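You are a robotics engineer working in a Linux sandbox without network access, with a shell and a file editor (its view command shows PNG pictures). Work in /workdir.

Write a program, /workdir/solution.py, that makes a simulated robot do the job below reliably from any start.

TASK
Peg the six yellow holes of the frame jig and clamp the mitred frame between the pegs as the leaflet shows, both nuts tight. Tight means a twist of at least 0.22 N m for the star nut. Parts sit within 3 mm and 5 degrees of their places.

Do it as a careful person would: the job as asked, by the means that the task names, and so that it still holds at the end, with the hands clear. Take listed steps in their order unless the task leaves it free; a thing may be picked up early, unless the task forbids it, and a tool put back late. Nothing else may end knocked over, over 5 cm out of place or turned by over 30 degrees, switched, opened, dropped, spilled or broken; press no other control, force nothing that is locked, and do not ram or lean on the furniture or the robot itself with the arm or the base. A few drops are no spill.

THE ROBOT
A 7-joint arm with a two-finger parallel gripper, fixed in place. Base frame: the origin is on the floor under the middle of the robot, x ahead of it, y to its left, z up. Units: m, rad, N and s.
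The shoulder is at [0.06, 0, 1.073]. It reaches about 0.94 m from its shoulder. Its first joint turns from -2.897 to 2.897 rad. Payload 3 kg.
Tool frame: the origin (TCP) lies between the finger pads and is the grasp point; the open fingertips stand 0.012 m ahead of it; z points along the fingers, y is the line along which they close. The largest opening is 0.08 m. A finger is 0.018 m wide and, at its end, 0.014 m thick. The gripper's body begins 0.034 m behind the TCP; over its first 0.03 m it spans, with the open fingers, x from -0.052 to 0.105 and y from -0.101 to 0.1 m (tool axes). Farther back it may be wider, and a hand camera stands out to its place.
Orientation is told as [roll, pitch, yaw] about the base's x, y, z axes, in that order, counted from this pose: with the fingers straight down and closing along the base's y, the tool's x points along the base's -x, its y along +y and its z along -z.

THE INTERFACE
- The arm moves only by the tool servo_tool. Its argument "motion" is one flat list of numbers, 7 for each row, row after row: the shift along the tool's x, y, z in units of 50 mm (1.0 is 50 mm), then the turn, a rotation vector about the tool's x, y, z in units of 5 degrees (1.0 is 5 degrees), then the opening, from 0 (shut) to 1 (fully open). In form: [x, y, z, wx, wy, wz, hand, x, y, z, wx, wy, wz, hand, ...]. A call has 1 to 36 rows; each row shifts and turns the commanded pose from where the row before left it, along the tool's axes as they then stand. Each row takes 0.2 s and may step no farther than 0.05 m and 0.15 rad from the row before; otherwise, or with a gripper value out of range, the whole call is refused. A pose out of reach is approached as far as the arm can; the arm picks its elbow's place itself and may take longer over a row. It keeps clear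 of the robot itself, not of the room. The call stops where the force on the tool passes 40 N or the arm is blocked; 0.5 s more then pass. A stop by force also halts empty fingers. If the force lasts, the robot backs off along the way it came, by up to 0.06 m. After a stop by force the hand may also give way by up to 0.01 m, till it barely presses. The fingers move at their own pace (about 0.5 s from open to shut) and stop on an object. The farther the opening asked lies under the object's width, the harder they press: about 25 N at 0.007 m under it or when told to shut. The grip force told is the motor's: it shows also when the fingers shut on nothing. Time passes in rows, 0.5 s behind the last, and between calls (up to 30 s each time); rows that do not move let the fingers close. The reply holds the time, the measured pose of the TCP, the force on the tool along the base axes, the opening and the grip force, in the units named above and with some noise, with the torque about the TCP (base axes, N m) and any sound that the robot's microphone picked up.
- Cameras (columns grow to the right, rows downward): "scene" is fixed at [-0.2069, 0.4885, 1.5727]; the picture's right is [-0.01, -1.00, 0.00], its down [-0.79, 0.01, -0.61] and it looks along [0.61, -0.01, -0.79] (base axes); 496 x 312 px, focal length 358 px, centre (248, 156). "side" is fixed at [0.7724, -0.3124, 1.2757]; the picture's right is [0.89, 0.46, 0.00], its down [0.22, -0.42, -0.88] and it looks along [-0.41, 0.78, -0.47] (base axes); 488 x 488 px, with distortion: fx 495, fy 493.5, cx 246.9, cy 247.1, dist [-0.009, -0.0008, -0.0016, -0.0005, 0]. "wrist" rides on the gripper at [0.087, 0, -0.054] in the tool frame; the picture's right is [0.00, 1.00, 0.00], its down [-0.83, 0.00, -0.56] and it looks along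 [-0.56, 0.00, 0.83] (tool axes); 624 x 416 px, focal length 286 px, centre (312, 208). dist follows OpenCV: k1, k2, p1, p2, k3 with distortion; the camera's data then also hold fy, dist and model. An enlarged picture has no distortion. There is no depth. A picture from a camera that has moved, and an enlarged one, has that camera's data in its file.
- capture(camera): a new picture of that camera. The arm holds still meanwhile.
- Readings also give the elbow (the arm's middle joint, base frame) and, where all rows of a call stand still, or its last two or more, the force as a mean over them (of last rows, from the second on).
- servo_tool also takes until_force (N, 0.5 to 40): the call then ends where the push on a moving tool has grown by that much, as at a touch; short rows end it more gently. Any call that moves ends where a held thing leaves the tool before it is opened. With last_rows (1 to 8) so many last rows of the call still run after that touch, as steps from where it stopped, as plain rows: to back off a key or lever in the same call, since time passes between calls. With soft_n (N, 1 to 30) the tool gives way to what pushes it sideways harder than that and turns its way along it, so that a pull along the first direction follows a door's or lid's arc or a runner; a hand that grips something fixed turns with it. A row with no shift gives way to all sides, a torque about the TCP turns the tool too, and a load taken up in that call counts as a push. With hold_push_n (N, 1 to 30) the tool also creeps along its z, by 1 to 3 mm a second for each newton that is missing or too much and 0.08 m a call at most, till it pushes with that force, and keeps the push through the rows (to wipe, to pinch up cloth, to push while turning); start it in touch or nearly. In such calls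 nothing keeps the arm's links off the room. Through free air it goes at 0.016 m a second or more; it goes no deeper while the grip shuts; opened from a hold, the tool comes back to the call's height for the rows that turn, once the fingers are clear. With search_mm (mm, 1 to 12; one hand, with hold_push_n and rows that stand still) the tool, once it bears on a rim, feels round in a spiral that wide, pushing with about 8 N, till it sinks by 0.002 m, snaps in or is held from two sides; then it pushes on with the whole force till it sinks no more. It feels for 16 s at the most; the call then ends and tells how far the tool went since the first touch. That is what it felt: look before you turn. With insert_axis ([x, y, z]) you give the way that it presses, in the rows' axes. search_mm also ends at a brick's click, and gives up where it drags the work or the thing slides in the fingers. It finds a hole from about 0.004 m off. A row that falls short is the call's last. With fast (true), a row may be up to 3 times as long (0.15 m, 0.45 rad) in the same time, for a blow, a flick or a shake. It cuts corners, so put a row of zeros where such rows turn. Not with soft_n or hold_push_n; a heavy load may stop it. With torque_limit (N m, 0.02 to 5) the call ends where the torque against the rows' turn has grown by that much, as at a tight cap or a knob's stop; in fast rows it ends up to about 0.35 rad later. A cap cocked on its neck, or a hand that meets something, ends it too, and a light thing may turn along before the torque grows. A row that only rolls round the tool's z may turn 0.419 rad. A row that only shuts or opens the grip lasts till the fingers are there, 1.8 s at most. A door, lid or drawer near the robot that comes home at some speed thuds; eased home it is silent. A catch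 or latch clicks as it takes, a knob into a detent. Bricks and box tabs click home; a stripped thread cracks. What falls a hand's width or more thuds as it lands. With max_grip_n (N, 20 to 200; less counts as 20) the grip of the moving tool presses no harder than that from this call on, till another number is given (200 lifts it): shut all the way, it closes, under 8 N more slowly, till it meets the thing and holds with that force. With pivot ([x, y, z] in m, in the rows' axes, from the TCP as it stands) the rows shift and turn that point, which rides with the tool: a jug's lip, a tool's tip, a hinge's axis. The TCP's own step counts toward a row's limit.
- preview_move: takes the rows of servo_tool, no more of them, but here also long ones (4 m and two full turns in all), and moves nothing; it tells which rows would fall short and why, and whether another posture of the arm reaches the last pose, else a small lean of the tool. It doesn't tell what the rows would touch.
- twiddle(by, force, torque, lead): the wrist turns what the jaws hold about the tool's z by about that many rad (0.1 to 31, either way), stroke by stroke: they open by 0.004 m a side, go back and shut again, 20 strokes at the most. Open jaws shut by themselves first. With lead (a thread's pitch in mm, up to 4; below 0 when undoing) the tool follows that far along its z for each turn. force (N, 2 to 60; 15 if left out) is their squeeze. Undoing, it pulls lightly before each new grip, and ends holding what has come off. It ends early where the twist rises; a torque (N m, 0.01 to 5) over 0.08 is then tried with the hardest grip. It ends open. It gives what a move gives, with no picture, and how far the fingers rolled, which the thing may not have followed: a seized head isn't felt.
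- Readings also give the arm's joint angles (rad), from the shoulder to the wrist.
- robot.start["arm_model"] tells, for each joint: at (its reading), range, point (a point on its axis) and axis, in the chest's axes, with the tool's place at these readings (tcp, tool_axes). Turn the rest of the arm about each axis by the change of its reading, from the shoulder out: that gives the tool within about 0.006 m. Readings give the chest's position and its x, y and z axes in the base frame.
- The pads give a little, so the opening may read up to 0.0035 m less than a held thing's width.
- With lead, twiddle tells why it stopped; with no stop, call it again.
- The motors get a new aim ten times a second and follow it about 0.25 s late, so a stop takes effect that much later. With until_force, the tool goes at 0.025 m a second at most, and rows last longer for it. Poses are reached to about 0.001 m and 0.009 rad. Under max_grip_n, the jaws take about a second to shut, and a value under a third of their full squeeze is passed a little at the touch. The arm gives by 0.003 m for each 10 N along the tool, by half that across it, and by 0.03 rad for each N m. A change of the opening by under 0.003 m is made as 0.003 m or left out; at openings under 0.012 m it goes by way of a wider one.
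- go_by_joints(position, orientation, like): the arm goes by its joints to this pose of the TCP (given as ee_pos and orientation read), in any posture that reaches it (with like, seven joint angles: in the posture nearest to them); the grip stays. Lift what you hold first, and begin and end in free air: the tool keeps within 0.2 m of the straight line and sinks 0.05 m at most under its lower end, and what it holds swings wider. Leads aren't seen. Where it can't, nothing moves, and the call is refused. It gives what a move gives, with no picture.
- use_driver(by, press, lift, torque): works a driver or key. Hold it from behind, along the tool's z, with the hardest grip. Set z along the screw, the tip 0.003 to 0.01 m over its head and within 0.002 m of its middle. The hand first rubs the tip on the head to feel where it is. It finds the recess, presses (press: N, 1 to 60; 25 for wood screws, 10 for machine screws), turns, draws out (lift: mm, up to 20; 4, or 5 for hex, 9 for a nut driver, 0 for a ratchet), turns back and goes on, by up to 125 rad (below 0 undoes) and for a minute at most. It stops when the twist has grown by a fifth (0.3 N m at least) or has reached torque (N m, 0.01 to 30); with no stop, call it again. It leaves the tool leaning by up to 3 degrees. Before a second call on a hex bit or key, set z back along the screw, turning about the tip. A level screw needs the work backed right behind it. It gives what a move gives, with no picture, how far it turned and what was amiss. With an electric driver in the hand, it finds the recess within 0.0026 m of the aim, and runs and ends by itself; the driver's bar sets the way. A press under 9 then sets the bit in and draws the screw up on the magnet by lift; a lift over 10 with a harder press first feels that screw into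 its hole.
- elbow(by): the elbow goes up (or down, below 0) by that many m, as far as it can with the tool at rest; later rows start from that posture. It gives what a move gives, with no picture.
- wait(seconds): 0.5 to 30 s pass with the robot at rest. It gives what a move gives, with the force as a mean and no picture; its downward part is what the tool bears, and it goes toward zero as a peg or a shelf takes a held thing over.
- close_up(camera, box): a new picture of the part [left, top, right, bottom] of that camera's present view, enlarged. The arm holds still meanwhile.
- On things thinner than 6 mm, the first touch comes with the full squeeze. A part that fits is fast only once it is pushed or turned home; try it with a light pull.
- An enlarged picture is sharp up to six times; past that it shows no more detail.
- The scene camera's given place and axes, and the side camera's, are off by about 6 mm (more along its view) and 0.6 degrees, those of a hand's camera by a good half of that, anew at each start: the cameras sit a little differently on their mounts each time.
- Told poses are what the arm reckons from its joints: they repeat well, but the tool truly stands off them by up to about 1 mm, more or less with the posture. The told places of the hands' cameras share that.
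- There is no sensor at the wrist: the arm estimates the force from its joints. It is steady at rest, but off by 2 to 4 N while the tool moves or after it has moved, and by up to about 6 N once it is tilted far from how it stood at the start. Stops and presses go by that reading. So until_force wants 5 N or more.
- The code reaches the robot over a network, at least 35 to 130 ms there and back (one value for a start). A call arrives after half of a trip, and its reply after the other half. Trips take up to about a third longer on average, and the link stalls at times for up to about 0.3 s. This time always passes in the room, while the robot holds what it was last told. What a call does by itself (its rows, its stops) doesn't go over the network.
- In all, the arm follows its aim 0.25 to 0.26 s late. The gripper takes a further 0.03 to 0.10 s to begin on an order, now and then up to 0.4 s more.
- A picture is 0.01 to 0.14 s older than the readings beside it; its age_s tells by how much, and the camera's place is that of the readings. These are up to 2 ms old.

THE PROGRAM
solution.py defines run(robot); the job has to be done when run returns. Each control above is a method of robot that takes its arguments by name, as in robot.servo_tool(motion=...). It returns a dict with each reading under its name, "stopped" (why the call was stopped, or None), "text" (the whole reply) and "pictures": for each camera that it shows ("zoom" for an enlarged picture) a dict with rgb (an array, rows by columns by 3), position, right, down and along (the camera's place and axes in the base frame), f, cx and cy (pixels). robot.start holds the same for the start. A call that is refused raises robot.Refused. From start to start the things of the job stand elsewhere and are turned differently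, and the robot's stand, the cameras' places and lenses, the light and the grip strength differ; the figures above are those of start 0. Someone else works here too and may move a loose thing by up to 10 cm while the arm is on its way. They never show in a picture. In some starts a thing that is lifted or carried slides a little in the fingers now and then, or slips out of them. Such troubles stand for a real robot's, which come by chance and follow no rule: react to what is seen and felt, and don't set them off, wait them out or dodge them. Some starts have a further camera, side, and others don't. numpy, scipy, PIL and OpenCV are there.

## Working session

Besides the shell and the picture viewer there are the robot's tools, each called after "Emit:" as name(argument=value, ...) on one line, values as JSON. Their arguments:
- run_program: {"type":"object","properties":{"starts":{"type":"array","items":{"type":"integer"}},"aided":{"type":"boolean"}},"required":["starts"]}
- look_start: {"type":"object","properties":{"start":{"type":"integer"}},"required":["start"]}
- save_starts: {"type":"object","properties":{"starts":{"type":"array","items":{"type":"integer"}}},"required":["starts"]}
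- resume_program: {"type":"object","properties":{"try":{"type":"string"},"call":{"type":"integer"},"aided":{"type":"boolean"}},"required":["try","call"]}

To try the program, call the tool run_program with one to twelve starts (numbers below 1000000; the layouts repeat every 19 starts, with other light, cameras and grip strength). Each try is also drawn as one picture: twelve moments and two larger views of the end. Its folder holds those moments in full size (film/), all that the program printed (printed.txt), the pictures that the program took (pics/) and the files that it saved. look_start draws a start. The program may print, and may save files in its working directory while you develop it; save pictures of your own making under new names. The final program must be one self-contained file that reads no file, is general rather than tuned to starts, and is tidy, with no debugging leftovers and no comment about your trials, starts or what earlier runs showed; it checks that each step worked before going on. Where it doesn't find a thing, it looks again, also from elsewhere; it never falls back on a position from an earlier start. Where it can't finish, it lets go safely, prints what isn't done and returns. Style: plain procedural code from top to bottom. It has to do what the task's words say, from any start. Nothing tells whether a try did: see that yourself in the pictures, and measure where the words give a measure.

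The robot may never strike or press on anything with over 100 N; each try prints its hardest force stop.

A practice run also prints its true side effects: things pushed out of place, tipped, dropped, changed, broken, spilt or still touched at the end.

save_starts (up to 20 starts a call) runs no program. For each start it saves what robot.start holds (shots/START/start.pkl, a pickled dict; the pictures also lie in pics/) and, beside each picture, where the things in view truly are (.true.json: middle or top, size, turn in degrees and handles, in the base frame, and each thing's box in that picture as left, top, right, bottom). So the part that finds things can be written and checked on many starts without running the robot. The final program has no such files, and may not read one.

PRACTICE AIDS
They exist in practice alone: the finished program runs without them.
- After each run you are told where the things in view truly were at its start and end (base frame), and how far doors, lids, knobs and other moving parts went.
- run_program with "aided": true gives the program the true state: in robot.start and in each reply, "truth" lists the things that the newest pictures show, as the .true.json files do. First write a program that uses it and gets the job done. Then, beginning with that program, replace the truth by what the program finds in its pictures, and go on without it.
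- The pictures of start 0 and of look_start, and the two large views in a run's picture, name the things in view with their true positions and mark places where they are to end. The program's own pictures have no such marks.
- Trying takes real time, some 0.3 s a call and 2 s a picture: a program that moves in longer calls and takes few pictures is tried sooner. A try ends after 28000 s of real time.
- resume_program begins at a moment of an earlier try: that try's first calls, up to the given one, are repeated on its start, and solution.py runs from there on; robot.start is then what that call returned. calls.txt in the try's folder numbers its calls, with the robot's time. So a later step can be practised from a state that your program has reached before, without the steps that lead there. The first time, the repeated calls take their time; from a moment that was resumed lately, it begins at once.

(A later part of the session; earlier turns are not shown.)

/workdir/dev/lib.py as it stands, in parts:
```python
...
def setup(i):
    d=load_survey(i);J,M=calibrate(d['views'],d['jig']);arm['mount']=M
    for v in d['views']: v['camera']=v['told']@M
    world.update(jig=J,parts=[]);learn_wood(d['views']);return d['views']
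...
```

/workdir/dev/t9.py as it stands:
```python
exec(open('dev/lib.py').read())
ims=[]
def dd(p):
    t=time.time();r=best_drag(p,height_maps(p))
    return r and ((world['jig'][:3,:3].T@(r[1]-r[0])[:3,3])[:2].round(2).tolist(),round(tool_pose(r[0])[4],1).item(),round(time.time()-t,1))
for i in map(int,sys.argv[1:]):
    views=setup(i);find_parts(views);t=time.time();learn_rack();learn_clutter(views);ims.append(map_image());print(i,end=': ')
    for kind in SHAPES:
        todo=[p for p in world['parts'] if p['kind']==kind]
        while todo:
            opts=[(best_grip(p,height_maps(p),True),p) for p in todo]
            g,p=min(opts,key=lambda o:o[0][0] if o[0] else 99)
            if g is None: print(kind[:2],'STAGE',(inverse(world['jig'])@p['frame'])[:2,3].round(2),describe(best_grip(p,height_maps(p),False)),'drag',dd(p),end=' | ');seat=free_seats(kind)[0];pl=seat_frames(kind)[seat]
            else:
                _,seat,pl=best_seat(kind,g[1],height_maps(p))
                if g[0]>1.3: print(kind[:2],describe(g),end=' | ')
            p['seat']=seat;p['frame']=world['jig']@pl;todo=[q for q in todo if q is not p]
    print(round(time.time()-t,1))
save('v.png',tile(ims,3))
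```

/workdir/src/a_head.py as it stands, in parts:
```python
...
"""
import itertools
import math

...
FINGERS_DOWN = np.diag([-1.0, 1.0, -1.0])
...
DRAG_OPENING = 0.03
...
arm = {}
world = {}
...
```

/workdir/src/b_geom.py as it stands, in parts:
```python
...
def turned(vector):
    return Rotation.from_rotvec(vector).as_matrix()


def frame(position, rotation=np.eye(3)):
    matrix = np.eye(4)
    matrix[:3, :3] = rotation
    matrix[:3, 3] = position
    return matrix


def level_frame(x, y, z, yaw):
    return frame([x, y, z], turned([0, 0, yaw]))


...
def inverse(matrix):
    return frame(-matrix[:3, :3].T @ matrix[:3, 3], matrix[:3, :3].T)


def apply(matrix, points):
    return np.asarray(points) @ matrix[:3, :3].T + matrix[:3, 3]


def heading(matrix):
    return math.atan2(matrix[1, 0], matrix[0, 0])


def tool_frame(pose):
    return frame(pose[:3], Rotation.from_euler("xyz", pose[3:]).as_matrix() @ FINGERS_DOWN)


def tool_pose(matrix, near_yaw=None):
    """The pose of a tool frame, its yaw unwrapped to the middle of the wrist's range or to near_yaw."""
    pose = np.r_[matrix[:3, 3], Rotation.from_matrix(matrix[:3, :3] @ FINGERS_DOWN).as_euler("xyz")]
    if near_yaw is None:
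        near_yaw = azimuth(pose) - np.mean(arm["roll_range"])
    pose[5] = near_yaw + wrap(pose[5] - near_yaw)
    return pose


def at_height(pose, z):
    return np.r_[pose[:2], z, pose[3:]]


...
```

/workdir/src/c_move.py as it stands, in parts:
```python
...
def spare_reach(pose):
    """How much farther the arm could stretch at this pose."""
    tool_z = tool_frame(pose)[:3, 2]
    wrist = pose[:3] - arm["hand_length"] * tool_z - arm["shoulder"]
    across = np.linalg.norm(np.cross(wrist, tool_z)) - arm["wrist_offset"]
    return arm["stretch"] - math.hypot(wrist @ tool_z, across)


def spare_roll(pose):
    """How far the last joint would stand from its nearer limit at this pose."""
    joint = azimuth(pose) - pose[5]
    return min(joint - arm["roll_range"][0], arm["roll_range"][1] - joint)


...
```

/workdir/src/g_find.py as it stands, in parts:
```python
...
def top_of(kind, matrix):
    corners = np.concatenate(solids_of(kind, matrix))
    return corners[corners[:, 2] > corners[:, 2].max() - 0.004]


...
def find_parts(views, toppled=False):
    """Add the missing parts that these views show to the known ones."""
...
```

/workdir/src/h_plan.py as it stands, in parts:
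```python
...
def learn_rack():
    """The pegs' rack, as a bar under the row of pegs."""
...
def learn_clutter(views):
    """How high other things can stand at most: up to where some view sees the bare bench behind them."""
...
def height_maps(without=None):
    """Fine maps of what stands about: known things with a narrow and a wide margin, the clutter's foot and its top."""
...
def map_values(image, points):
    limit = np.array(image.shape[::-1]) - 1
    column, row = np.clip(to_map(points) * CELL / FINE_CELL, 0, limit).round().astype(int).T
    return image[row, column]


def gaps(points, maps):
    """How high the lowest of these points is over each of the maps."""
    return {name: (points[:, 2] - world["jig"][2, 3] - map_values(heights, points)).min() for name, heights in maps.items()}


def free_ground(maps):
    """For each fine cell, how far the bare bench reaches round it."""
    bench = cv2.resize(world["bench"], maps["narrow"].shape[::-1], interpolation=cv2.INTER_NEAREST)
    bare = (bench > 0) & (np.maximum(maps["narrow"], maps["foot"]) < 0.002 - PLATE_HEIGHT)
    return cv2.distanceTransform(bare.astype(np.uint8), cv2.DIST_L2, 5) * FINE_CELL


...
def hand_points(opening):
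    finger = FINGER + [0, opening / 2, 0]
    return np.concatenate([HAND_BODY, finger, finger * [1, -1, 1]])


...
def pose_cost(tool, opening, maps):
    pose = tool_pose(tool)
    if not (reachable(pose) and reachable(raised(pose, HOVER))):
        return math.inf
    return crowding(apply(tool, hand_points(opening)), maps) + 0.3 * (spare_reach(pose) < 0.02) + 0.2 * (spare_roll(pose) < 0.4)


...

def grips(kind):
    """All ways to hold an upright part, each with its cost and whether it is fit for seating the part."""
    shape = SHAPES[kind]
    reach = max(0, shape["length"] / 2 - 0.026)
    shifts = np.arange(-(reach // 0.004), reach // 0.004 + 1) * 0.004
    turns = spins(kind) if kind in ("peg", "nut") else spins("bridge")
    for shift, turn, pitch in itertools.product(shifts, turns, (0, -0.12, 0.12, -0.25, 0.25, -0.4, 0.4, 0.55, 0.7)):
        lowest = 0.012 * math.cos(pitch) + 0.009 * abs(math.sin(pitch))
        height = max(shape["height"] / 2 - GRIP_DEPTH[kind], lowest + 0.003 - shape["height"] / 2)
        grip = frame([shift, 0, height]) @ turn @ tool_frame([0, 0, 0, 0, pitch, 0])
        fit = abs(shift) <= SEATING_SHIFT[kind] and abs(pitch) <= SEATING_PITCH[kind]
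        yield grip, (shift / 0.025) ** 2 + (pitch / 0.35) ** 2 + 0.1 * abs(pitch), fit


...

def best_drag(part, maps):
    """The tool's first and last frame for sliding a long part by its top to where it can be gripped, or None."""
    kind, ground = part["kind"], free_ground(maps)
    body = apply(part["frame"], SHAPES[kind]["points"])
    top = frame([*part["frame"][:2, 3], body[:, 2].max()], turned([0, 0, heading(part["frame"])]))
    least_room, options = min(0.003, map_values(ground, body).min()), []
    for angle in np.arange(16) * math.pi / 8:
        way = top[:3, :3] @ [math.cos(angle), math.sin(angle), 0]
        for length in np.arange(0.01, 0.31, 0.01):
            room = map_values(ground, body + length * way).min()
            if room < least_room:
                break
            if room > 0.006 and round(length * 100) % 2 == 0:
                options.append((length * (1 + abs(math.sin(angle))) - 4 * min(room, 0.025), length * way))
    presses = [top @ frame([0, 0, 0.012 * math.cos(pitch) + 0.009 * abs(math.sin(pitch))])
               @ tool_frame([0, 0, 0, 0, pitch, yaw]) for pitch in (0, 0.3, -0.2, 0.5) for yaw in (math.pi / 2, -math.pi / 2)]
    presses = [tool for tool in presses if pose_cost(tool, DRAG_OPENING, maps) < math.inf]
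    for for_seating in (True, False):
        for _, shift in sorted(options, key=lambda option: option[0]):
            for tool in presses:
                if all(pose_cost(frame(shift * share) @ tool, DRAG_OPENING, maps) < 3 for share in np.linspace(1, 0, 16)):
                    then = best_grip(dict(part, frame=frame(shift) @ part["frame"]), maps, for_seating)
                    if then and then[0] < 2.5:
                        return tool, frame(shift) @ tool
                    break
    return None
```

```bash
cd /workdir; python - <<'EOF'
s=open('src/h_plan.py').read()
a=s.index('    presses = [tool for tool in presses if');
s=s[:a]+'''    presses = [tool for tool in presses if pose_cost(tool, DRAG_OPENING, maps) < math.inf]
    plain = sorted(grips(kind), key=lambda option: option[1])
    for choice, limit in (([grip for grip, _, fit in plain if fit][:12], 0.5), ([grip for grip, _, _ in plain[::3]], 1.1)):
        for _, shift in sorted(options, key=lambda option: option[0]):
            if any(pose_cost(frame(shift) @ part["frame"] @ grip, SHAPES[kind]["width"] + 0.016, maps) < limit for grip in choice):
                for tool in presses:
                    if all(pose_cost(frame(shift * share) @ tool, DRAG_OPENING, maps) < 3 for share in np.linspace(1, 0, 16)):
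                        return tool, frame(shift) @ tool
    return None
'''
s=s.replace("for pitch in (0, 0.3, -0.2, 0.5) for","for pitch in (0, 0.3, -0.2, 0.5, 0.7) for")
open('src/h_plan.py','w').write(s)
EOF
python dev/t9.py  2 3 4 6 9; cat > dev/t11.py <<'EOF'
exec(open('dev/lib.py').read())
views=setup(2);find_parts(views);learn_rack();learn_clutter(views)
p=min((p for p in world['parts'] if p['kind']=='bridge'),key=lambda p:(inverse(world['jig'])@p['frame'])[0,3]);maps=height_maps(p)
top=frame([*p['frame'][:2,3],0.756],turned([0,0,heading(p['frame'])]))
for pitch in (0,0.3,0.5,0.7,-0.2):
    for yaw in (1.57,-1.57):
        t=top@frame([0,0,0.014])@tool_frame([0,0,0,0,pitch,yaw]);q=tool_pose(t);print(pitch,yaw,round(spare_reach(q),3),round(spare_roll(q),2),{k:round(v,3).item() for k,v in gaps(apply(t,hand_points(0.03)),maps).items()})
EOF
python dev/t11.py
```

```text
2: lo STAGE [-0.24  0.04] NONE drag ([-0.01, 0.01], 0.0, 0.1) | sh c1.9 s20 p0.25 o36 | br STAGE [0.05 0.16] NONE drag None | 10.9
3: sh STAGE [-0.07 -0.15] c0.1 s-8 p0.00 o36 drag ([-0.02, -0.01], 0.0, 0.1) | br STAGE [0.08 0.18] NONE drag ([0.03, -0.03], 0.3, 0.2) | nu STAGE [0.2  0.16] c0.2 s0 p-0.12 o47 drag ([-0.02, -0.0], 0.0, 0.1) | 7.2
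4: lo STAGE [-0.04  0.19] NONE drag ([-0.06, -0.02], 0.3, 0.3) | 8.4
6: sh STAGE [-0.05 -0.16] c4.1 s-36 p0.40 o36 drag ([-0.03, -0.02], 0.0, 0.2) | 8.0
9: sh STAGE [-0.07 -0.14] NONE drag ([0.03, -0.03], 0.0, 0.1) | 7.3
0 1.57 -0.013 0.67 {'narrow': -0.011, 'wide': -0.021, 'foot': 0.019, 'top': 0.019}
0 -1.57 -0.013 1.92 {'narrow': 0.019, 'wide': 0.019, 'foot': 0.019, 'top': 0.019}
0.3 1.57 0.037 0.67 {'narrow': 0.017, 'wide': 0.017, 'foot': 0.017, 'top': 0.017}
0.3 -1.57 -0.075 1.92 {'narrow': 0.017, 'wide': 0.017, 'foot': 0.017, 'top': 0.017}
0.5 1.57 0.06 0.67 {'narrow': 0.016, 'wide': 0.016, 'foot': 0.016, 'top': 0.016}
0.5 -1.57 -0.12 1.92 {'narrow': 0.016, 'wide': 0.01, 'foot': 0.016, 'top': 0.016}
0.7 1.57 0.073 0.67 {'narrow': 0.003, 'wide': 0.003, 'foot': 0.016, 'top': 0.016}
0.7 -1.57 -0.164 1.92 {'narrow': -0.083, 'wide': -0.087, 'foot': 0.016, 'top': 0.016}
-0.2 1.57 -0.054 0.67 {'narrow': -0.043, 'wide': -0.053, 'foot': 0.017, 'top': 0.017}
-0.2 -1.57 0.022 1.92 {'narrow': 0.005, 'wide': 0.005, 'foot': 0.017, 'top': 0.017}
```

```bash
cd /workdir; python - <<'EOF'
s=open('src/h_plan.py').read()
a=s.index('def best_drag');
s=s[:a]+'''def drag_way(part, tool, maps, arrived):
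    """The shifts, step by step, by which the tool can slide a part to where it has arrived, or None."""
    ground, body = free_ground(maps), apply(part["frame"], SHAPES[part["kind"]]["points"])
    axes = turned([0, 0, heading(part["frame"])])[:, :2] * 0.01
    queue, done = [(0, [(0, 0)], map_values(ground, body).min())], {(0, 0)}
    while queue:
        cost, way, room = heapq.heappop(queue)
        if len(way) > 1 and room > 0.008 and arrived(frame(axes @ way[-1]) @ part["frame"]):
            return [axes @ cell for cell in way]
        for step in itertools.product((-1, 0, 1), repeat=2):
            cell = way[-1][0] + step[0], way[-1][1] + step[1]
            if cell not in done and math.hypot(*cell) < 35:
                done.add(cell)
                new_room = map_values(ground, body + axes @ cell).min()
                if new_room >= min(room, 0.005):
                    extra = pose_cost(frame(axes @ cell) @ tool, DRAG_OPENING, maps) + 0.02 / (new_room + 0.002)
                    if extra < math.inf:
                        heapq.heappush(queue, (cost + math.hypot(*step) * (1 + extra), way + [cell], new_room))
    return None


def best_drag(part, maps):
    """The tool's frames for sliding a long part by its top to where it can be gripped, or None."""
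    kind = part["kind"]
    top = level_frame(*part["frame"][:2, 3], top_of(kind, part["frame"])[:, 2].max(), heading(part["frame"]))
    presses = [top @ tool_frame([0, 0, fingertip_drop(pitch), 0, pitch, yaw])
               for pitch in (0, 0.3, -0.2, 0.5) for yaw in (math.pi / 2, -math.pi / 2)]
    presses = [tool for tool in presses if pose_cost(tool, DRAG_OPENING, maps) < 3]
    plain = sorted(grips(kind), key=lambda option: option[1])
    for choice, limit in (([grip for grip, _, fit in plain if fit][:12], 0.5), ([grip for grip, _, _ in plain[::7]], 1.1)):
        for tool in presses[:3]:
            way = drag_way(part, tool, maps, lambda matrix: any(
                pose_cost(matrix @ grip, SHAPES[kind]["width"] + 0.016, maps) < limit for grip in choice))
            if way:
                return [frame(shift) @ tool for shift in way]
    return None
'''
s=s.replace('''        lowest = 0.012 * math.cos(pitch) + 0.009 * abs(math.sin(pitch))
''','').replace("lowest + 0.003 - shape","fingertip_drop(pitch) + 0.003 - shape")
s=s.replace('''def grips(kind):''','''def fingertip_drop(pitch):
    return 0.012 * math.cos(pitch) + 0.009 * abs(math.sin(pitch))


def grips(kind):''')
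open('src/h_plan.py','w').write(s)
s=open('src/a_head.py').read().replace("import itertools\n","import heapq\nimport itertools\n");open('src/a_head.py','w').write(s)
s=open('src/b_geom.py').read()
s=s.replace('''    return frame(pose[:3], Rotation.from_euler("xyz", pose[3:]).as_matrix() @ FINGERS_DOWN)''','''    return frame(pose[:3], turned([0, 0, pose[5]]) @ turned([0, pose[4], 0]) @ turned([pose[3], 0, 0]) @ FINGERS_DOWN)''')
s=s.replace('''    pose = np.r_[matrix[:3, 3], Rotation.from_matrix(matrix[:3, :3] @ FINGERS_DOWN).as_euler("xyz")]
''','''    axes = matrix[:3, :3] @ FINGERS_DOWN
    pose = np.array([*matrix[:3, 3], math.atan2(axes[2, 1], axes[2, 2]), -math.asin(np.clip(axes[2, 0], -1, 1)), heading(axes)])
''')
s=s.replace('''    return Rotation.from_rotvec(vector).as_matrix()''','''    return cv2.Rodrigues(np.array(vector, float))[0]''')
s=s.replace('''    return np.r_[pose[:2], z, pose[3:]]''','''    return np.array([pose[0], pose[1], z, *pose[3:]])''')
open('src/b_geom.py','w').write(s)
s=open('src/c_move.py').read()
s=s.replace('''    across = np.linalg.norm(np.cross(wrist, tool_z)) - arm["wrist_offset"]
    return arm["stretch"] - math.hypot(wrist @ tool_z, across)''','''    along = wrist @ tool_z
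    return arm["stretch"] - math.hypot(along, math.sqrt(wrist @ wrist - along ** 2) - arm["wrist_offset"])''')
open('src/c_move.py','w').write(s)
s=open('dev/t9.py').read()
s=s.replace("(r[1]-r[0])[:3,3])[:2].round(2).tolist(),","(r[-1]-r[0])[:3,3])[:2].round(2).tolist(),len(r),")
open('dev/t9.py','w').write(s)
EOF
python dev/t9.py  2 3 4 5 6 9
```

```text
2: lo STAGE [-0.24  0.04] NONE drag ([-0.01, -0.0], 2, -0.0, 0.0) | sh c1.9 s20 p0.25 o36 | br STAGE [0.05 0.16] NONE drag ([0.09, -0.04], 11, 0.3, 0.2) | 7.6
3: sh STAGE [-0.07 -0.15] c0.1 s-8 p0.00 o36 drag ([-0.01, -0.0], 2, -0.0, 0.0) | br STAGE [0.08 0.18] NONE drag ([0.03, -0.03], 4, 0.3, 0.3) | nu STAGE [0.2  0.16] c0.2 s0 p-0.12 o47 drag ([0.0, -0.01], 2, -0.0, 0.0) | 5.5
4: lo STAGE [-0.04  0.19] NONE drag ([0.04, -0.03], 5, 0.3, 0.6) | 6.6
5: lo c1.4 s0 p-0.25 o36 | lo STAGE [-0.26  0.16] c1.3 s-16 p-0.25 o36 drag None | sh c1.6 s20 p0.12 o36 | br c1.4 s0 p-0.40 o38 | 5.2
6: sh STAGE [-0.05 -0.16] c4.1 s-36 p0.40 o36 drag ([-0.03, -0.01], 4, -0.0, 0.2) | 6.3
9: sh STAGE [-0.07 -0.14] NONE drag ([0.02, -0.03], 4, -0.0, 0.1) | 5.5
```

```bash
cd /workdir && ls . src dev runs | head -100 && wc -l src/*.py && cat src/a_head.py src/b_geom.py src/c_move.py
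```

```text
.:
all_scene.png
all_wrist.png
cal0.npy
dev
pics
runs
shots
solution.py
src
start0
tr.py
v.png
v2.png

dev:
base.py
e1.py
e2.py
e3.py
e4.py
e5.py
e6.py
lib.py
m1.py
m2.py
m3.py
t1.py
t10.py
t11.py
t2.py
t3.py
t4.py
t5.py
t6.py
t7.py
t8.py
t9.py

runs:
002_start0
003_start9
004_start0
005_start0
006_start0
007_start0
008_start0
009_start0
009_start1
009_start2
009_start3
009_start4
009_start5
009_start6
009_start7
009_start8
009_start9

src:
a_head.py
b_geom.py
c_move.py
d_cam.py
e_fit.py
f_shape.py
g_find.py
h_plan.py
   59 src/a_head.py
   67 src/b_geom.py
   91 src/c_move.py
  104 src/d_cam.py
  160 src/e_fit.py
   88 src/f_shape.py
  163 src/g_find.py
  235 src/h_plan.py
  967 total
"""Peg the frame jig, lay the mitred frame between the pegs and clamp it with two bridges.

Lengths are in metres. A pose is [x, y, z, roll, pitch, yaw] of the TCP in the base frame.
"""
import heapq
import itertools
import math

import cv2
import numpy as np
from scipy import ndimage
from scipy.spatial.transform import Rotation

# The jig, in its own frame: origin in the middle of the plate's top, x along its long side.
PLATE_HALF = np.array([0.125, 0.100])
PLATE_HEIGHT = 0.040
YELLOW_HOLES = np.array([[-0.05, 0.075], [0.05, 0.075], [-0.1, 0.025],
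                         [0.1, -0.025], [-0.05, -0.075], [0.05, -0.075]])
PLAIN_HOLES = np.array([[x, y] for x in (-0.1, -0.05, 0.0, 0.05, 0.1)
                        for y in (-0.075, -0.025, 0.025, 0.075)
                        if np.abs(YELLOW_HOLES - [x, y]).sum(1).min() > 0.01])
RING_RADIUS = 0.0165
HOLE_RADIUS = 0.0083
STUDS = np.array([[-0.04, 0.0], [0.04, 0.0]])
STUD_HEIGHT = 0.0496
RACK_FLOOR = 0.006
RACK_HEIGHT = 0.024
LEAFLET_SLOPE = 2.0

# The map of the bench, in the jig's frame.
MAP_LOW = np.array([-0.56, -0.32])
MAP_HIGH = np.array([0.56, 0.40])
CELL = 0.002
FINE_CELL = 0.001

# The hand.
FINGERS_DOWN = np.diag([-1.0, 1.0, -1.0])
CAMERA_PLACE = np.array([0.0867, 0.0, -0.0531])
CAMERA_ALONG = np.array([-0.5623, 0.0, 0.8269])
FULL_OPENING = 0.08
REACH_MARGIN = 0.011
TURN_MARGIN = 0.2
HOVER = 0.05
RELEASE_PLAY = 0.006
DRAG_OPENING = 0.03

# How each kind of part is held: the TCP's depth under its top, and how far off its middle and how
# slanted a grip may be when the part goes to its seat.
GRIP_DEPTH = {"peg": 0.013, "long tube": 0.003, "short tube": 0.001, "bridge": 0.001, "nut": 0.006}
SEATING_SHIFT = {"peg": 0, "long tube": 0.021, "short tube": 0.025, "bridge": 0.021, "nut": 0}
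SEATING_PITCH = {"peg": 0.4, "long tube": 0.4, "short tube": 0.25, "bridge": 0.55, "nut": 0}

arm = {}
world = {}


class Trouble(Exception):
    """A step that did not work."""


# ---------------------------------------------------------------- geometry

def wrap(angle, period=2 * math.pi):
    return (angle + period / 2) % period - period / 2


def turned(vector):
    return cv2.Rodrigues(np.array(vector, float))[0]


def frame(position, rotation=np.eye(3)):
    matrix = np.eye(4)
    matrix[:3, :3] = rotation
    matrix[:3, 3] = position
    return matrix


def level_frame(x, y, z, yaw):
    return frame([x, y, z], turned([0, 0, yaw]))


def nudge(step):
    return frame(step[:3], turned(step[3:]))


def inverse(matrix):
    return frame(-matrix[:3, :3].T @ matrix[:3, 3], matrix[:3, :3].T)


def apply(matrix, points):
    return np.asarray(points) @ matrix[:3, :3].T + matrix[:3, 3]


def heading(matrix):
    return math.atan2(matrix[1, 0], matrix[0, 0])


def tool_frame(pose):
    return frame(pose[:3], turned([0, 0, pose[5]]) @ turned([0, pose[4], 0]) @ turned([pose[3], 0, 0]) @ FINGERS_DOWN)


def tool_pose(matrix, near_yaw=None):
    """The pose of a tool frame, its yaw unwrapped to the middle of the wrist's range or to near_yaw."""
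    axes = matrix[:3, :3] @ FINGERS_DOWN
    pose = np.array([*matrix[:3, 3], math.atan2(axes[2, 1], axes[2, 2]), -math.asin(np.clip(axes[2, 0], -1, 1)), heading(axes)])
    if near_yaw is None:
        near_yaw = azimuth(pose) - np.mean(arm["roll_range"])
    pose[5] = near_yaw + wrap(pose[5] - near_yaw)
    return pose


def at_height(pose, z):
    return np.array([pose[0], pose[1], z, *pose[3:]])


def raised(pose, by):
    return at_height(pose, pose[2] + by)


def azimuth(point):
    return math.atan2(point[1] - arm["shoulder"][1], point[0] - arm["shoulder"][0])


def unit(vectors):
    return vectors / np.maximum(np.linalg.norm(vectors, axis=-1, keepdims=True), 1e-12)


# ---------------------------------------------------------------- moving the arm

def meet_robot(robot):
    start = robot.start
    model = start["arm_model"]
    points = np.array(model["point"])
    tcp, tool_z = np.array(model["tcp"]), np.array(model["tool_axes"])[2]
    wrist_to_tcp = tcp - points[5]
    arm.clear()
    world.clear()
    arm.update(
        robot=robot, hand=start["opening"], mount=np.eye(4), roll_range=model["range"][6],
        shoulder=np.array(start["chest position"]) + points[0] @ np.array(start["chest axes"]),
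        stretch=np.linalg.norm(points[3] - points[1]) + np.linalg.norm(points[5] - points[3]),
        hand_length=wrist_to_tcp @ tool_z, wrist_offset=np.linalg.norm(np.cross(wrist_to_tcp, tool_z)))
    note(start)
    arm["aim"] = arm["pose"].copy()


def note(reply):
    pose = np.r_[reply["ee_pos"], reply["orientation"]]
    about = azimuth(pose) - reply["joint angles"][6]
    pose[5] = about + wrap(pose[5] - about)
    arm.update(reply=reply, pose=pose, opening=reply["opening"])
    return reply


def spare_reach(pose):
    """How much farther the arm could stretch at this pose."""
    tool_z = tool_frame(pose)[:3, 2]
    wrist = pose[:3] - arm["hand_length"] * tool_z - arm["shoulder"]
    along = wrist @ tool_z
    return arm["stretch"] - math.hypot(along, math.sqrt(wrist @ wrist - along ** 2) - arm["wrist_offset"])


def spare_roll(pose):
    """How far the last joint would stand from its nearer limit at this pose."""
    joint = azimuth(pose) - pose[5]
    return min(joint - arm["roll_range"][0], arm["roll_range"][1] - joint)


def reachable(pose):
    return spare_reach(pose) > REACH_MARGIN and spare_roll(pose) > TURN_MARGIN


def rows_between(start, goal, step):
    count = max(1, math.ceil(max(np.linalg.norm(goal[:3] - start[:3]) / step,
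                                 np.linalg.norm(goal[3:] - start[3:]) / 0.13)))
    frames = [tool_frame(start + (goal - start) * k / count) for k in range(count + 1)]
    rows = []
    for before, after in zip(frames, frames[1:]):
        change = inverse(before) @ after
        turn = np.degrees(Rotation.from_matrix(change[:3, :3]).as_rotvec())
        rows.append([*(change[:3, 3] / 0.05), *(turn / 5), arm["hand"] / FULL_OPENING])
    return rows


def move(*goals, hand=None, step=0.045, rest=0, pressing=False, **options):
    """Go through the poses in straight lines. Tells whether the last one was reached."""
    if hand is not None:
        arm["hand"] = float(np.clip(hand, 0, FULL_OPENING))
    path = [arm["aim"], *[np.array(goal, float) for goal in goals]]
    rows = [row for a, b in zip(path, path[1:]) for row in rows_between(a, b, step)]
    rows += [[0] * 6 + [arm["hand"] / FULL_OPENING]] * rest
    for first in range(0, len(rows), 36):
        motion = [float(value) for row in rows[first:first + 36] for value in row]
        reply = note(arm["robot"].servo_tool(motion=motion, **options))
        if reply["stopped"] or "out of reach" in reply["text"]:
            arm["aim"] = aim_after_stop(path)
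            return False
    error = arm["pose"] - path[-1]
    astray = np.linalg.norm(error[:3]) > 0.004 or np.linalg.norm(error[3:]) > 0.03
    arm["aim"] = path[-1] + (0 if pressing else 1 if astray else 0.25) * error
    return pressing or not astray


def aim_after_stop(path):
    """After a stop on a straight way the commanded pose lies on that way, beside the tool."""
    way = path[-1] - path[0]
    if len(path) == 2 and np.linalg.norm(way[:3]) > 1e-4:
        aim = path[0] + way * ((arm["pose"] - path[0])[:3] @ way[:3]) / (way[:3] @ way[:3])
        error = arm["pose"] - aim
        if np.linalg.norm(error[:3]) < 0.003 and np.linalg.norm(error[3:]) < 0.02:
            return aim
    return arm["pose"].copy()


def set_fingers(opening):
    move(hand=opening, rest=1, pressing=True)
```

```bash
cd /workdir && cat src/d_cam.py src/e_fit.py
```

```text
# ---------------------------------------------------------------- pictures

def view_of(picture, on_hand):
    """A picture without distortion, with its camera as a frame (x right, y down, z along)."""
    rgb, f = np.ascontiguousarray(picture["rgb"]), float(picture["f"])
    centre = np.array([picture["cx"], picture["cy"]], float) - 0.5
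    if picture.get("dist") is not None and picture.get("model", "radial") == "radial":
        lens = np.array([[f, 0, centre[0]], [0, picture.get("fy", f), centre[1]], [0, 0, 1]])
        plain = np.array([[f, 0, centre[0]], [0, f, centre[1]], [0, 0, 1]])
        rgb = cv2.undistort(rgb, lens, np.array(picture["dist"], float), None, plain)
    axes = Rotation.from_matrix(np.array([picture[k] for k in ("right", "down", "along")]).T).as_matrix()
    told = frame(picture["position"], axes)
    return dict(rgb=rgb, f=f, centre=centre, told=told, on_hand=on_hand, opening=arm["opening"],
                camera=told @ arm["mount"] if on_hand else told, tool=tool_frame(arm["pose"]))


def capture(camera="wrist"):
    return view_of(arm["robot"].capture(camera=camera)["pictures"][camera], camera == "wrist")


def project(view, points):
    local = apply(inverse(view["camera"]), points)
    return local[..., :2] / np.maximum(local[..., 2:], 1e-3) * view["f"] + view["centre"]


def on_plane(view, pixels, z):
    """Where the rays through these pixels meet the level plane at height z."""
    pixels = np.asarray(pixels, float)
    rays = np.concatenate([(pixels - view["centre"]) / view["f"], np.ones(pixels.shape[:-1] + (1,))], -1)
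    rays = rays @ view["camera"][:3, :3].T
    origin = view["camera"][:3, 3]
    return origin + rays * (z - origin[2]) / np.minimum(rays[..., 2:], -1e-3)


def sample(image, pixels, outside=0):
    """Bilinear samples of an image at an array of pixels of any shape."""
    flat = np.clip(pixels.reshape(-1, 2), -1e4, 1e4).astype(np.float32)
    padded = np.concatenate([flat, np.zeros((-len(flat) % 512 + 512, 2), np.float32)]).reshape(-1, 512, 2)
    values = cv2.remap(image, padded, None, cv2.INTER_LINEAR, borderValue=(outside,) * 4)
    return values.reshape(-1, *image.shape[2:])[:len(flat)].reshape(pixels.shape[:-1] + image.shape[2:])


def viewpoint(target, distance, yaw, pitches):
    """The first reachable pose, by these pitches, from which the hand camera looks at the target."""
    for pitch in pitches:
        axes = tool_frame([0, 0, 0, 0, pitch, yaw])[:3, :3]
        pose = tool_pose(frame(target - axes @ (CAMERA_ALONG * distance + CAMERA_PLACE), axes))
        if reachable(pose):
            return pose
    return None


def yellowness(view):
    if "yellow" not in view:
        rgb = view["rgb"].astype(np.float32)
        view["yellow"] = (np.minimum(rgb[..., 0], 1.25 * rgb[..., 1]) - rgb[..., 2]) / (rgb.max(2) + 25)
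    return view["yellow"]


def ring_centres(view):
    """Pixels in the middle of yellow blobs that have a dark hole."""
    yellow = cv2.GaussianBlur(yellowness(view), (0, 0), 0.6)
    red = view["rgb"][..., 0].astype(np.float32)
    yellow = yellow * (view["rgb"][..., 1] > 0.62 * red)
    found = []
    for level in (0.55, 0.47, 0.4, 0.33, 0.26):
        outlines, tree = cv2.findContours((yellow > level).astype(np.uint8), cv2.RETR_CCOMP, cv2.CHAIN_APPROX_NONE)
        for outline, links in zip(outlines, tree[0] if outlines else []):
            if links[3] >= 0 or links[2] < 0 or not 12 <= len(outline) <= 400:
                continue
            centre, size, _ = cv2.fitEllipse(outline)
            oval = abs(cv2.contourArea(outline) / (math.pi / 4 * size[0] * size[1] + 1e-6) - 1) < 0.12
            middle = np.array([centre])
            if oval and sample(red, middle)[0] < 0.65 * sample(red, outline[:, 0]).mean() \
                    and all(np.hypot(*(middle[0] - other)) > 3 for other in found):
                found.append(middle[0])
    return np.array(found).reshape(-1, 2)


def jig_from_rings(view):
    """The jig's frame from the pattern of its yellow rings, with the number of rings that agree."""
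    eye = view["camera"][:3, 3]
    depth = eye[2] - (arm["shoulder"][2] - 0.3)
    spots = (on_plane(view, ring_centres(view), eye[2] - depth) - eye)[:, :2] @ [1, 1j]
    pattern = YELLOW_HOLES @ [1, 1j]
    best, best_score = (None, 0), 0
    for (a, b), (i, j) in itertools.product(itertools.combinations(spots[:40], 2),
                                            itertools.permutations(range(6), 2)):
        factor = (b - a) / (pattern[j] - pattern[i])
        if not 0.6 < abs(factor) < 1.6:
            continue
        misses = np.abs((a + (pattern - pattern[i]) * factor)[:, None] - spots)
        agree = misses.min(1) < 0.009
        score = agree.sum() - misses.min(1)[agree].sum() * 10
        if agree.sum() >= 4 and score > best_score:
            factor, middle = np.linalg.lstsq(np.c_[pattern[agree], np.ones(agree.sum())],
                                             spots[misses.argmin(1)[agree]], rcond=None)[0]
            origin = eye + np.array([middle.real, middle.imag, -depth]) / abs(factor)
            facing = azimuth(origin) - math.pi / 2
            best = level_frame(*origin, facing + wrap(np.angle(factor) - facing, math.pi)), agree.sum()
            best_score = score
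    return best


# ---------------------------------------------------------------- fitting shapes to pictures
# An edge sample is a row of seven: its point, its direction, and 1 if the picture is brighter on
# its left (seen from above), -1 if darker, 0 if that is not known.

def line_edges(a, b, side=0, spacing=0.002):
    a, b = np.asarray(a, float), np.asarray(b, float)
    count = max(1, round(np.linalg.norm(b - a) / spacing))
    return np.c_[a + (b - a) * (np.arange(count)[:, None] + 0.5) / count, np.tile([*unit(b - a), side], (count, 1))]


def circle(radius, z=0.0, count=16, centre=(0, 0)):
    angles = np.arange(count) * 2 * math.pi / count
    return np.c_[centre[0] + radius * np.cos(angles), centre[1] + radius * np.sin(angles), np.full(count, z)]


def circle_edges(radius, z, side, count=36, centre=(0, 0)):
    outward = circle(1, 0, count)
    return np.c_[circle(radius, z, count, centre), -outward[:, 1], outward[:, 0], outward[:, 2], np.full(count, side)]


def box_corners(x, y, z):
    return np.array(list(itertools.product(x, y, z)), float)


def box_surface(x, y, z, spacing=0.005):
    """Points on a box's sides and on its face of highest z."""
    axes = [np.linspace(*ends, math.ceil((ends[1] - ends[0]) / spacing) + 1) for ends in (x, y, z)]
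    points = np.array(list(itertools.product(*axes)))
    return points[np.isin(points[:, 0], x) | np.isin(points[:, 1], y) | (points[:, 2] == z[1])]


def finger_solids(tool, opening):
    half = opening / 2
    tip = box_corners((-0.0095, 0.0095), (half, half + 0.016), (0.01,))
    root = box_corners((-0.011, 0.011), (half, half + 0.028), (-0.022, -0.04))
    return [apply(tool, np.r_[tip, root] * [1, side, 1]) for side in (1, -1)]


def covered(view, solids, margin=3):
    """The mask of the picture that the fingers and these convex solids cover."""
    mask = np.zeros(view["rgb"].shape[:2], np.uint8)
    if view["on_hand"]:
        solids = [*solids, *finger_solids(view["tool"], view["opening"] - 0.002)]
    for solid in solids:
        ahead = apply(inverse(view["camera"]), solid)[:, 2] > 0.004
        if ahead.sum() >= 3:
            pixels = np.clip(project(view, solid[ahead]), -3000, 3000)
            cv2.fillConvexPoly(mask, cv2.convexHull(pixels.round().astype(np.int32)), 1)
    mask[[0, -1]] = mask[:, [0, -1]] = 1
    return cv2.dilate(mask, cv2.getStructuringElement(cv2.MORPH_ELLIPSE, (2 * margin + 1,) * 2))


def edge_image(view):
    """Brightness and two colour channels, in linear light, where blur does not shift an edge."""
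    if "edges" not in view:
        red, green, blue = (view["rgb"].astype(np.float32).transpose(2, 0, 1) / 255) ** 2.2
        view["edges"] = np.dstack([(red + green + blue) / 3, red - blue, 2 * green - red - blue])
    return view["edges"]


def trace(view, matrix, edges, hidden, reach):
    """Look across each visible edge sample for the edge in the picture."""
    pixels = project(view, apply(matrix, edges[:, :3]))
    keep = sample(hidden, pixels, 1) == 0
    edges, pixels = edges[keep], pixels[keep]
    along = unit(project(view, apply(matrix, edges[:, :3] + 1e-4 * edges[:, 3:6])) - pixels)
    left = np.c_[along[:, 1], -along[:, 0]]
    offsets = np.arange(-reach - 2, reach + 2.1, 0.5)
    grid = pixels[:, None] + offsets[:, None] * left[:, None]
    profile = sum(sample(edge_image(view), grid + k * along[:, None]) for k in (-1, 0, 1)) / 3
    slope = ndimage.gaussian_filter1d(profile, 1.3, axis=1, order=1) / (profile[..., :1].mean(1, keepdims=True) + 0.02)
    strength = np.linalg.norm(slope, axis=2)
    signed = (slope[..., 0] + 0.5 * slope[..., 1]) * edges[:, 6:]
    strength = np.where(edges[:, 6:] == 0, strength, np.maximum(signed, 0))
    strength[sample(hidden, grid, 1) > 0] = 0
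    before, middle, after = strength[:, 3:-5], strength[:, 4:-4], strength[:, 5:-3]
    peaks = np.where((middle > before) & (middle >= after), middle, 0)
    best = (np.sqrt(peaks) * np.exp(-0.7 * (offsets[4:-4] / reach) ** 2)).argmax(1)
    pick = np.arange(len(best)), best
    bend = np.minimum(before[pick] - 2 * middle[pick] + after[pick], -1e-6)
    shift = offsets[4:-4][best] + 0.5 * np.clip(0.5 * (before[pick] - after[pick]) / bend, -0.5, 0.5)
    weight = np.clip((peaks[pick] - 0.012) / 0.04, 0, 1)
    return dict(view=view, points=edges[:, :3], target=pixels + shift[:, None] * left, left=left, weight=weight)


def misses(traced, matrix, camera=None):
    view = traced["view"] if camera is None else dict(traced["view"], camera=camera)
    return ((project(view, apply(matrix, traced["points"])) - traced["target"]) * traced["left"]).sum(1)


def solve(residuals, weight, spread, start, scale):
    """Robust Gauss-Newton for parameters that are expected within the given spread of zero."""
    values, spread = start.copy(), np.asarray(spread, float)
    for _ in range(4):
        now = residuals(values)
        slopes = np.array([(residuals(values + 1e-5 * step) - now) / 1e-5 for step in np.eye(len(values))])
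        trust = weight / (1 + (now / scale) ** 2) ** 1.5 / scale ** 2
        normal = (slopes * trust) @ slopes.T + np.diag(spread ** -2)
        values = values - np.linalg.solve(normal, (slopes * trust) @ now + values / spread ** 2)
    return values


def fit_shape(views, matrix, edges, spread, reaches, solids=()):
    """Move a shape till its edges lie on those in the pictures.

    Gives its frame, the share of its visible edge that the pictures bear out, and the number of visible samples.
    """
    hidden = [covered(view, solids) for view in views]
    step = np.zeros(6)
    for reach in reaches:
        now = matrix @ nudge(step)
        traces = [trace(view, now, edges(view, now), mask, reach) for view, mask in zip(views, hidden)]
        weight = np.concatenate([traced["weight"] for traced in traces])
        if len(weight) < 8:
            return matrix, 0.0, len(weight)

        def residuals(values):
            moved = matrix @ nudge(values)
            return np.concatenate([misses(traced, moved) for traced in traces])

        step = solve(residuals, weight, spread, step, max(0.7, reach / 3))
    return matrix @ nudge(step), float((weight * (np.abs(residuals(step)) < 1.0)).mean()), len(weight)


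def jig_edges(*_):
    rings = [circle_edges(RING_RADIUS, 0, 1, 48, hole) for hole in YELLOW_HOLES]
    holes = [circle_edges(HOLE_RADIUS, -0.001, -1, 20, hole) for hole in PLAIN_HOLES]
    return np.concatenate(rings + holes)


def stud_solids(jig):
    return [apply(jig, np.r_[circle(0.0045, 0, 8, stud), circle(0.0045, STUD_HEIGHT, 8, stud)]) for stud in STUDS]


def calibrate(views, jig):
    """The jig's frame and the hand camera's true seat on its mount, from pictures of the empty jig."""
    seen = []
    for view in views:
        guess, rings = jig_from_rings(view)
        if rings >= 4 and np.linalg.norm(guess[:3, 3] - jig[:3, 3]) < 0.04:
            guess = guess @ nudge([0, 0, 0, 0, 0, math.pi * (abs(wrap(heading(guess) - heading(jig))) > 1.5)])
            solids = stud_solids(guess)
            fitted, support, _ = fit_shape([view], guess, jig_edges, [0.01] * 3 + [0.02] * 3, (5, 3, 2), solids)
            if support > 0.5:
                seen.append(trace(view, fitted, jig_edges(), covered(view, solids), 2))
    if len(seen) < 3:
        raise Trouble("the jig does not show clearly in the hand camera")

    def frames(values):
        return jig @ nudge([*values[:3], 0, 0, values[3]]), nudge(values[4:])

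    def residuals(values):
        moved, mount = frames(values)
        return np.concatenate([misses(traced, moved, traced["view"]["told"] @ mount) for traced in seen])

    values, weight = np.zeros(10), np.concatenate([traced["weight"] for traced in seen])
    for scale in (30, 8, 2, 1):
        values = solve(residuals, weight * min(scale, 10) ** 2, [0.1] * 4 + [0.005, 0.005, 0.008] + [0.008] * 3, values, scale)
    return frames(values)
```

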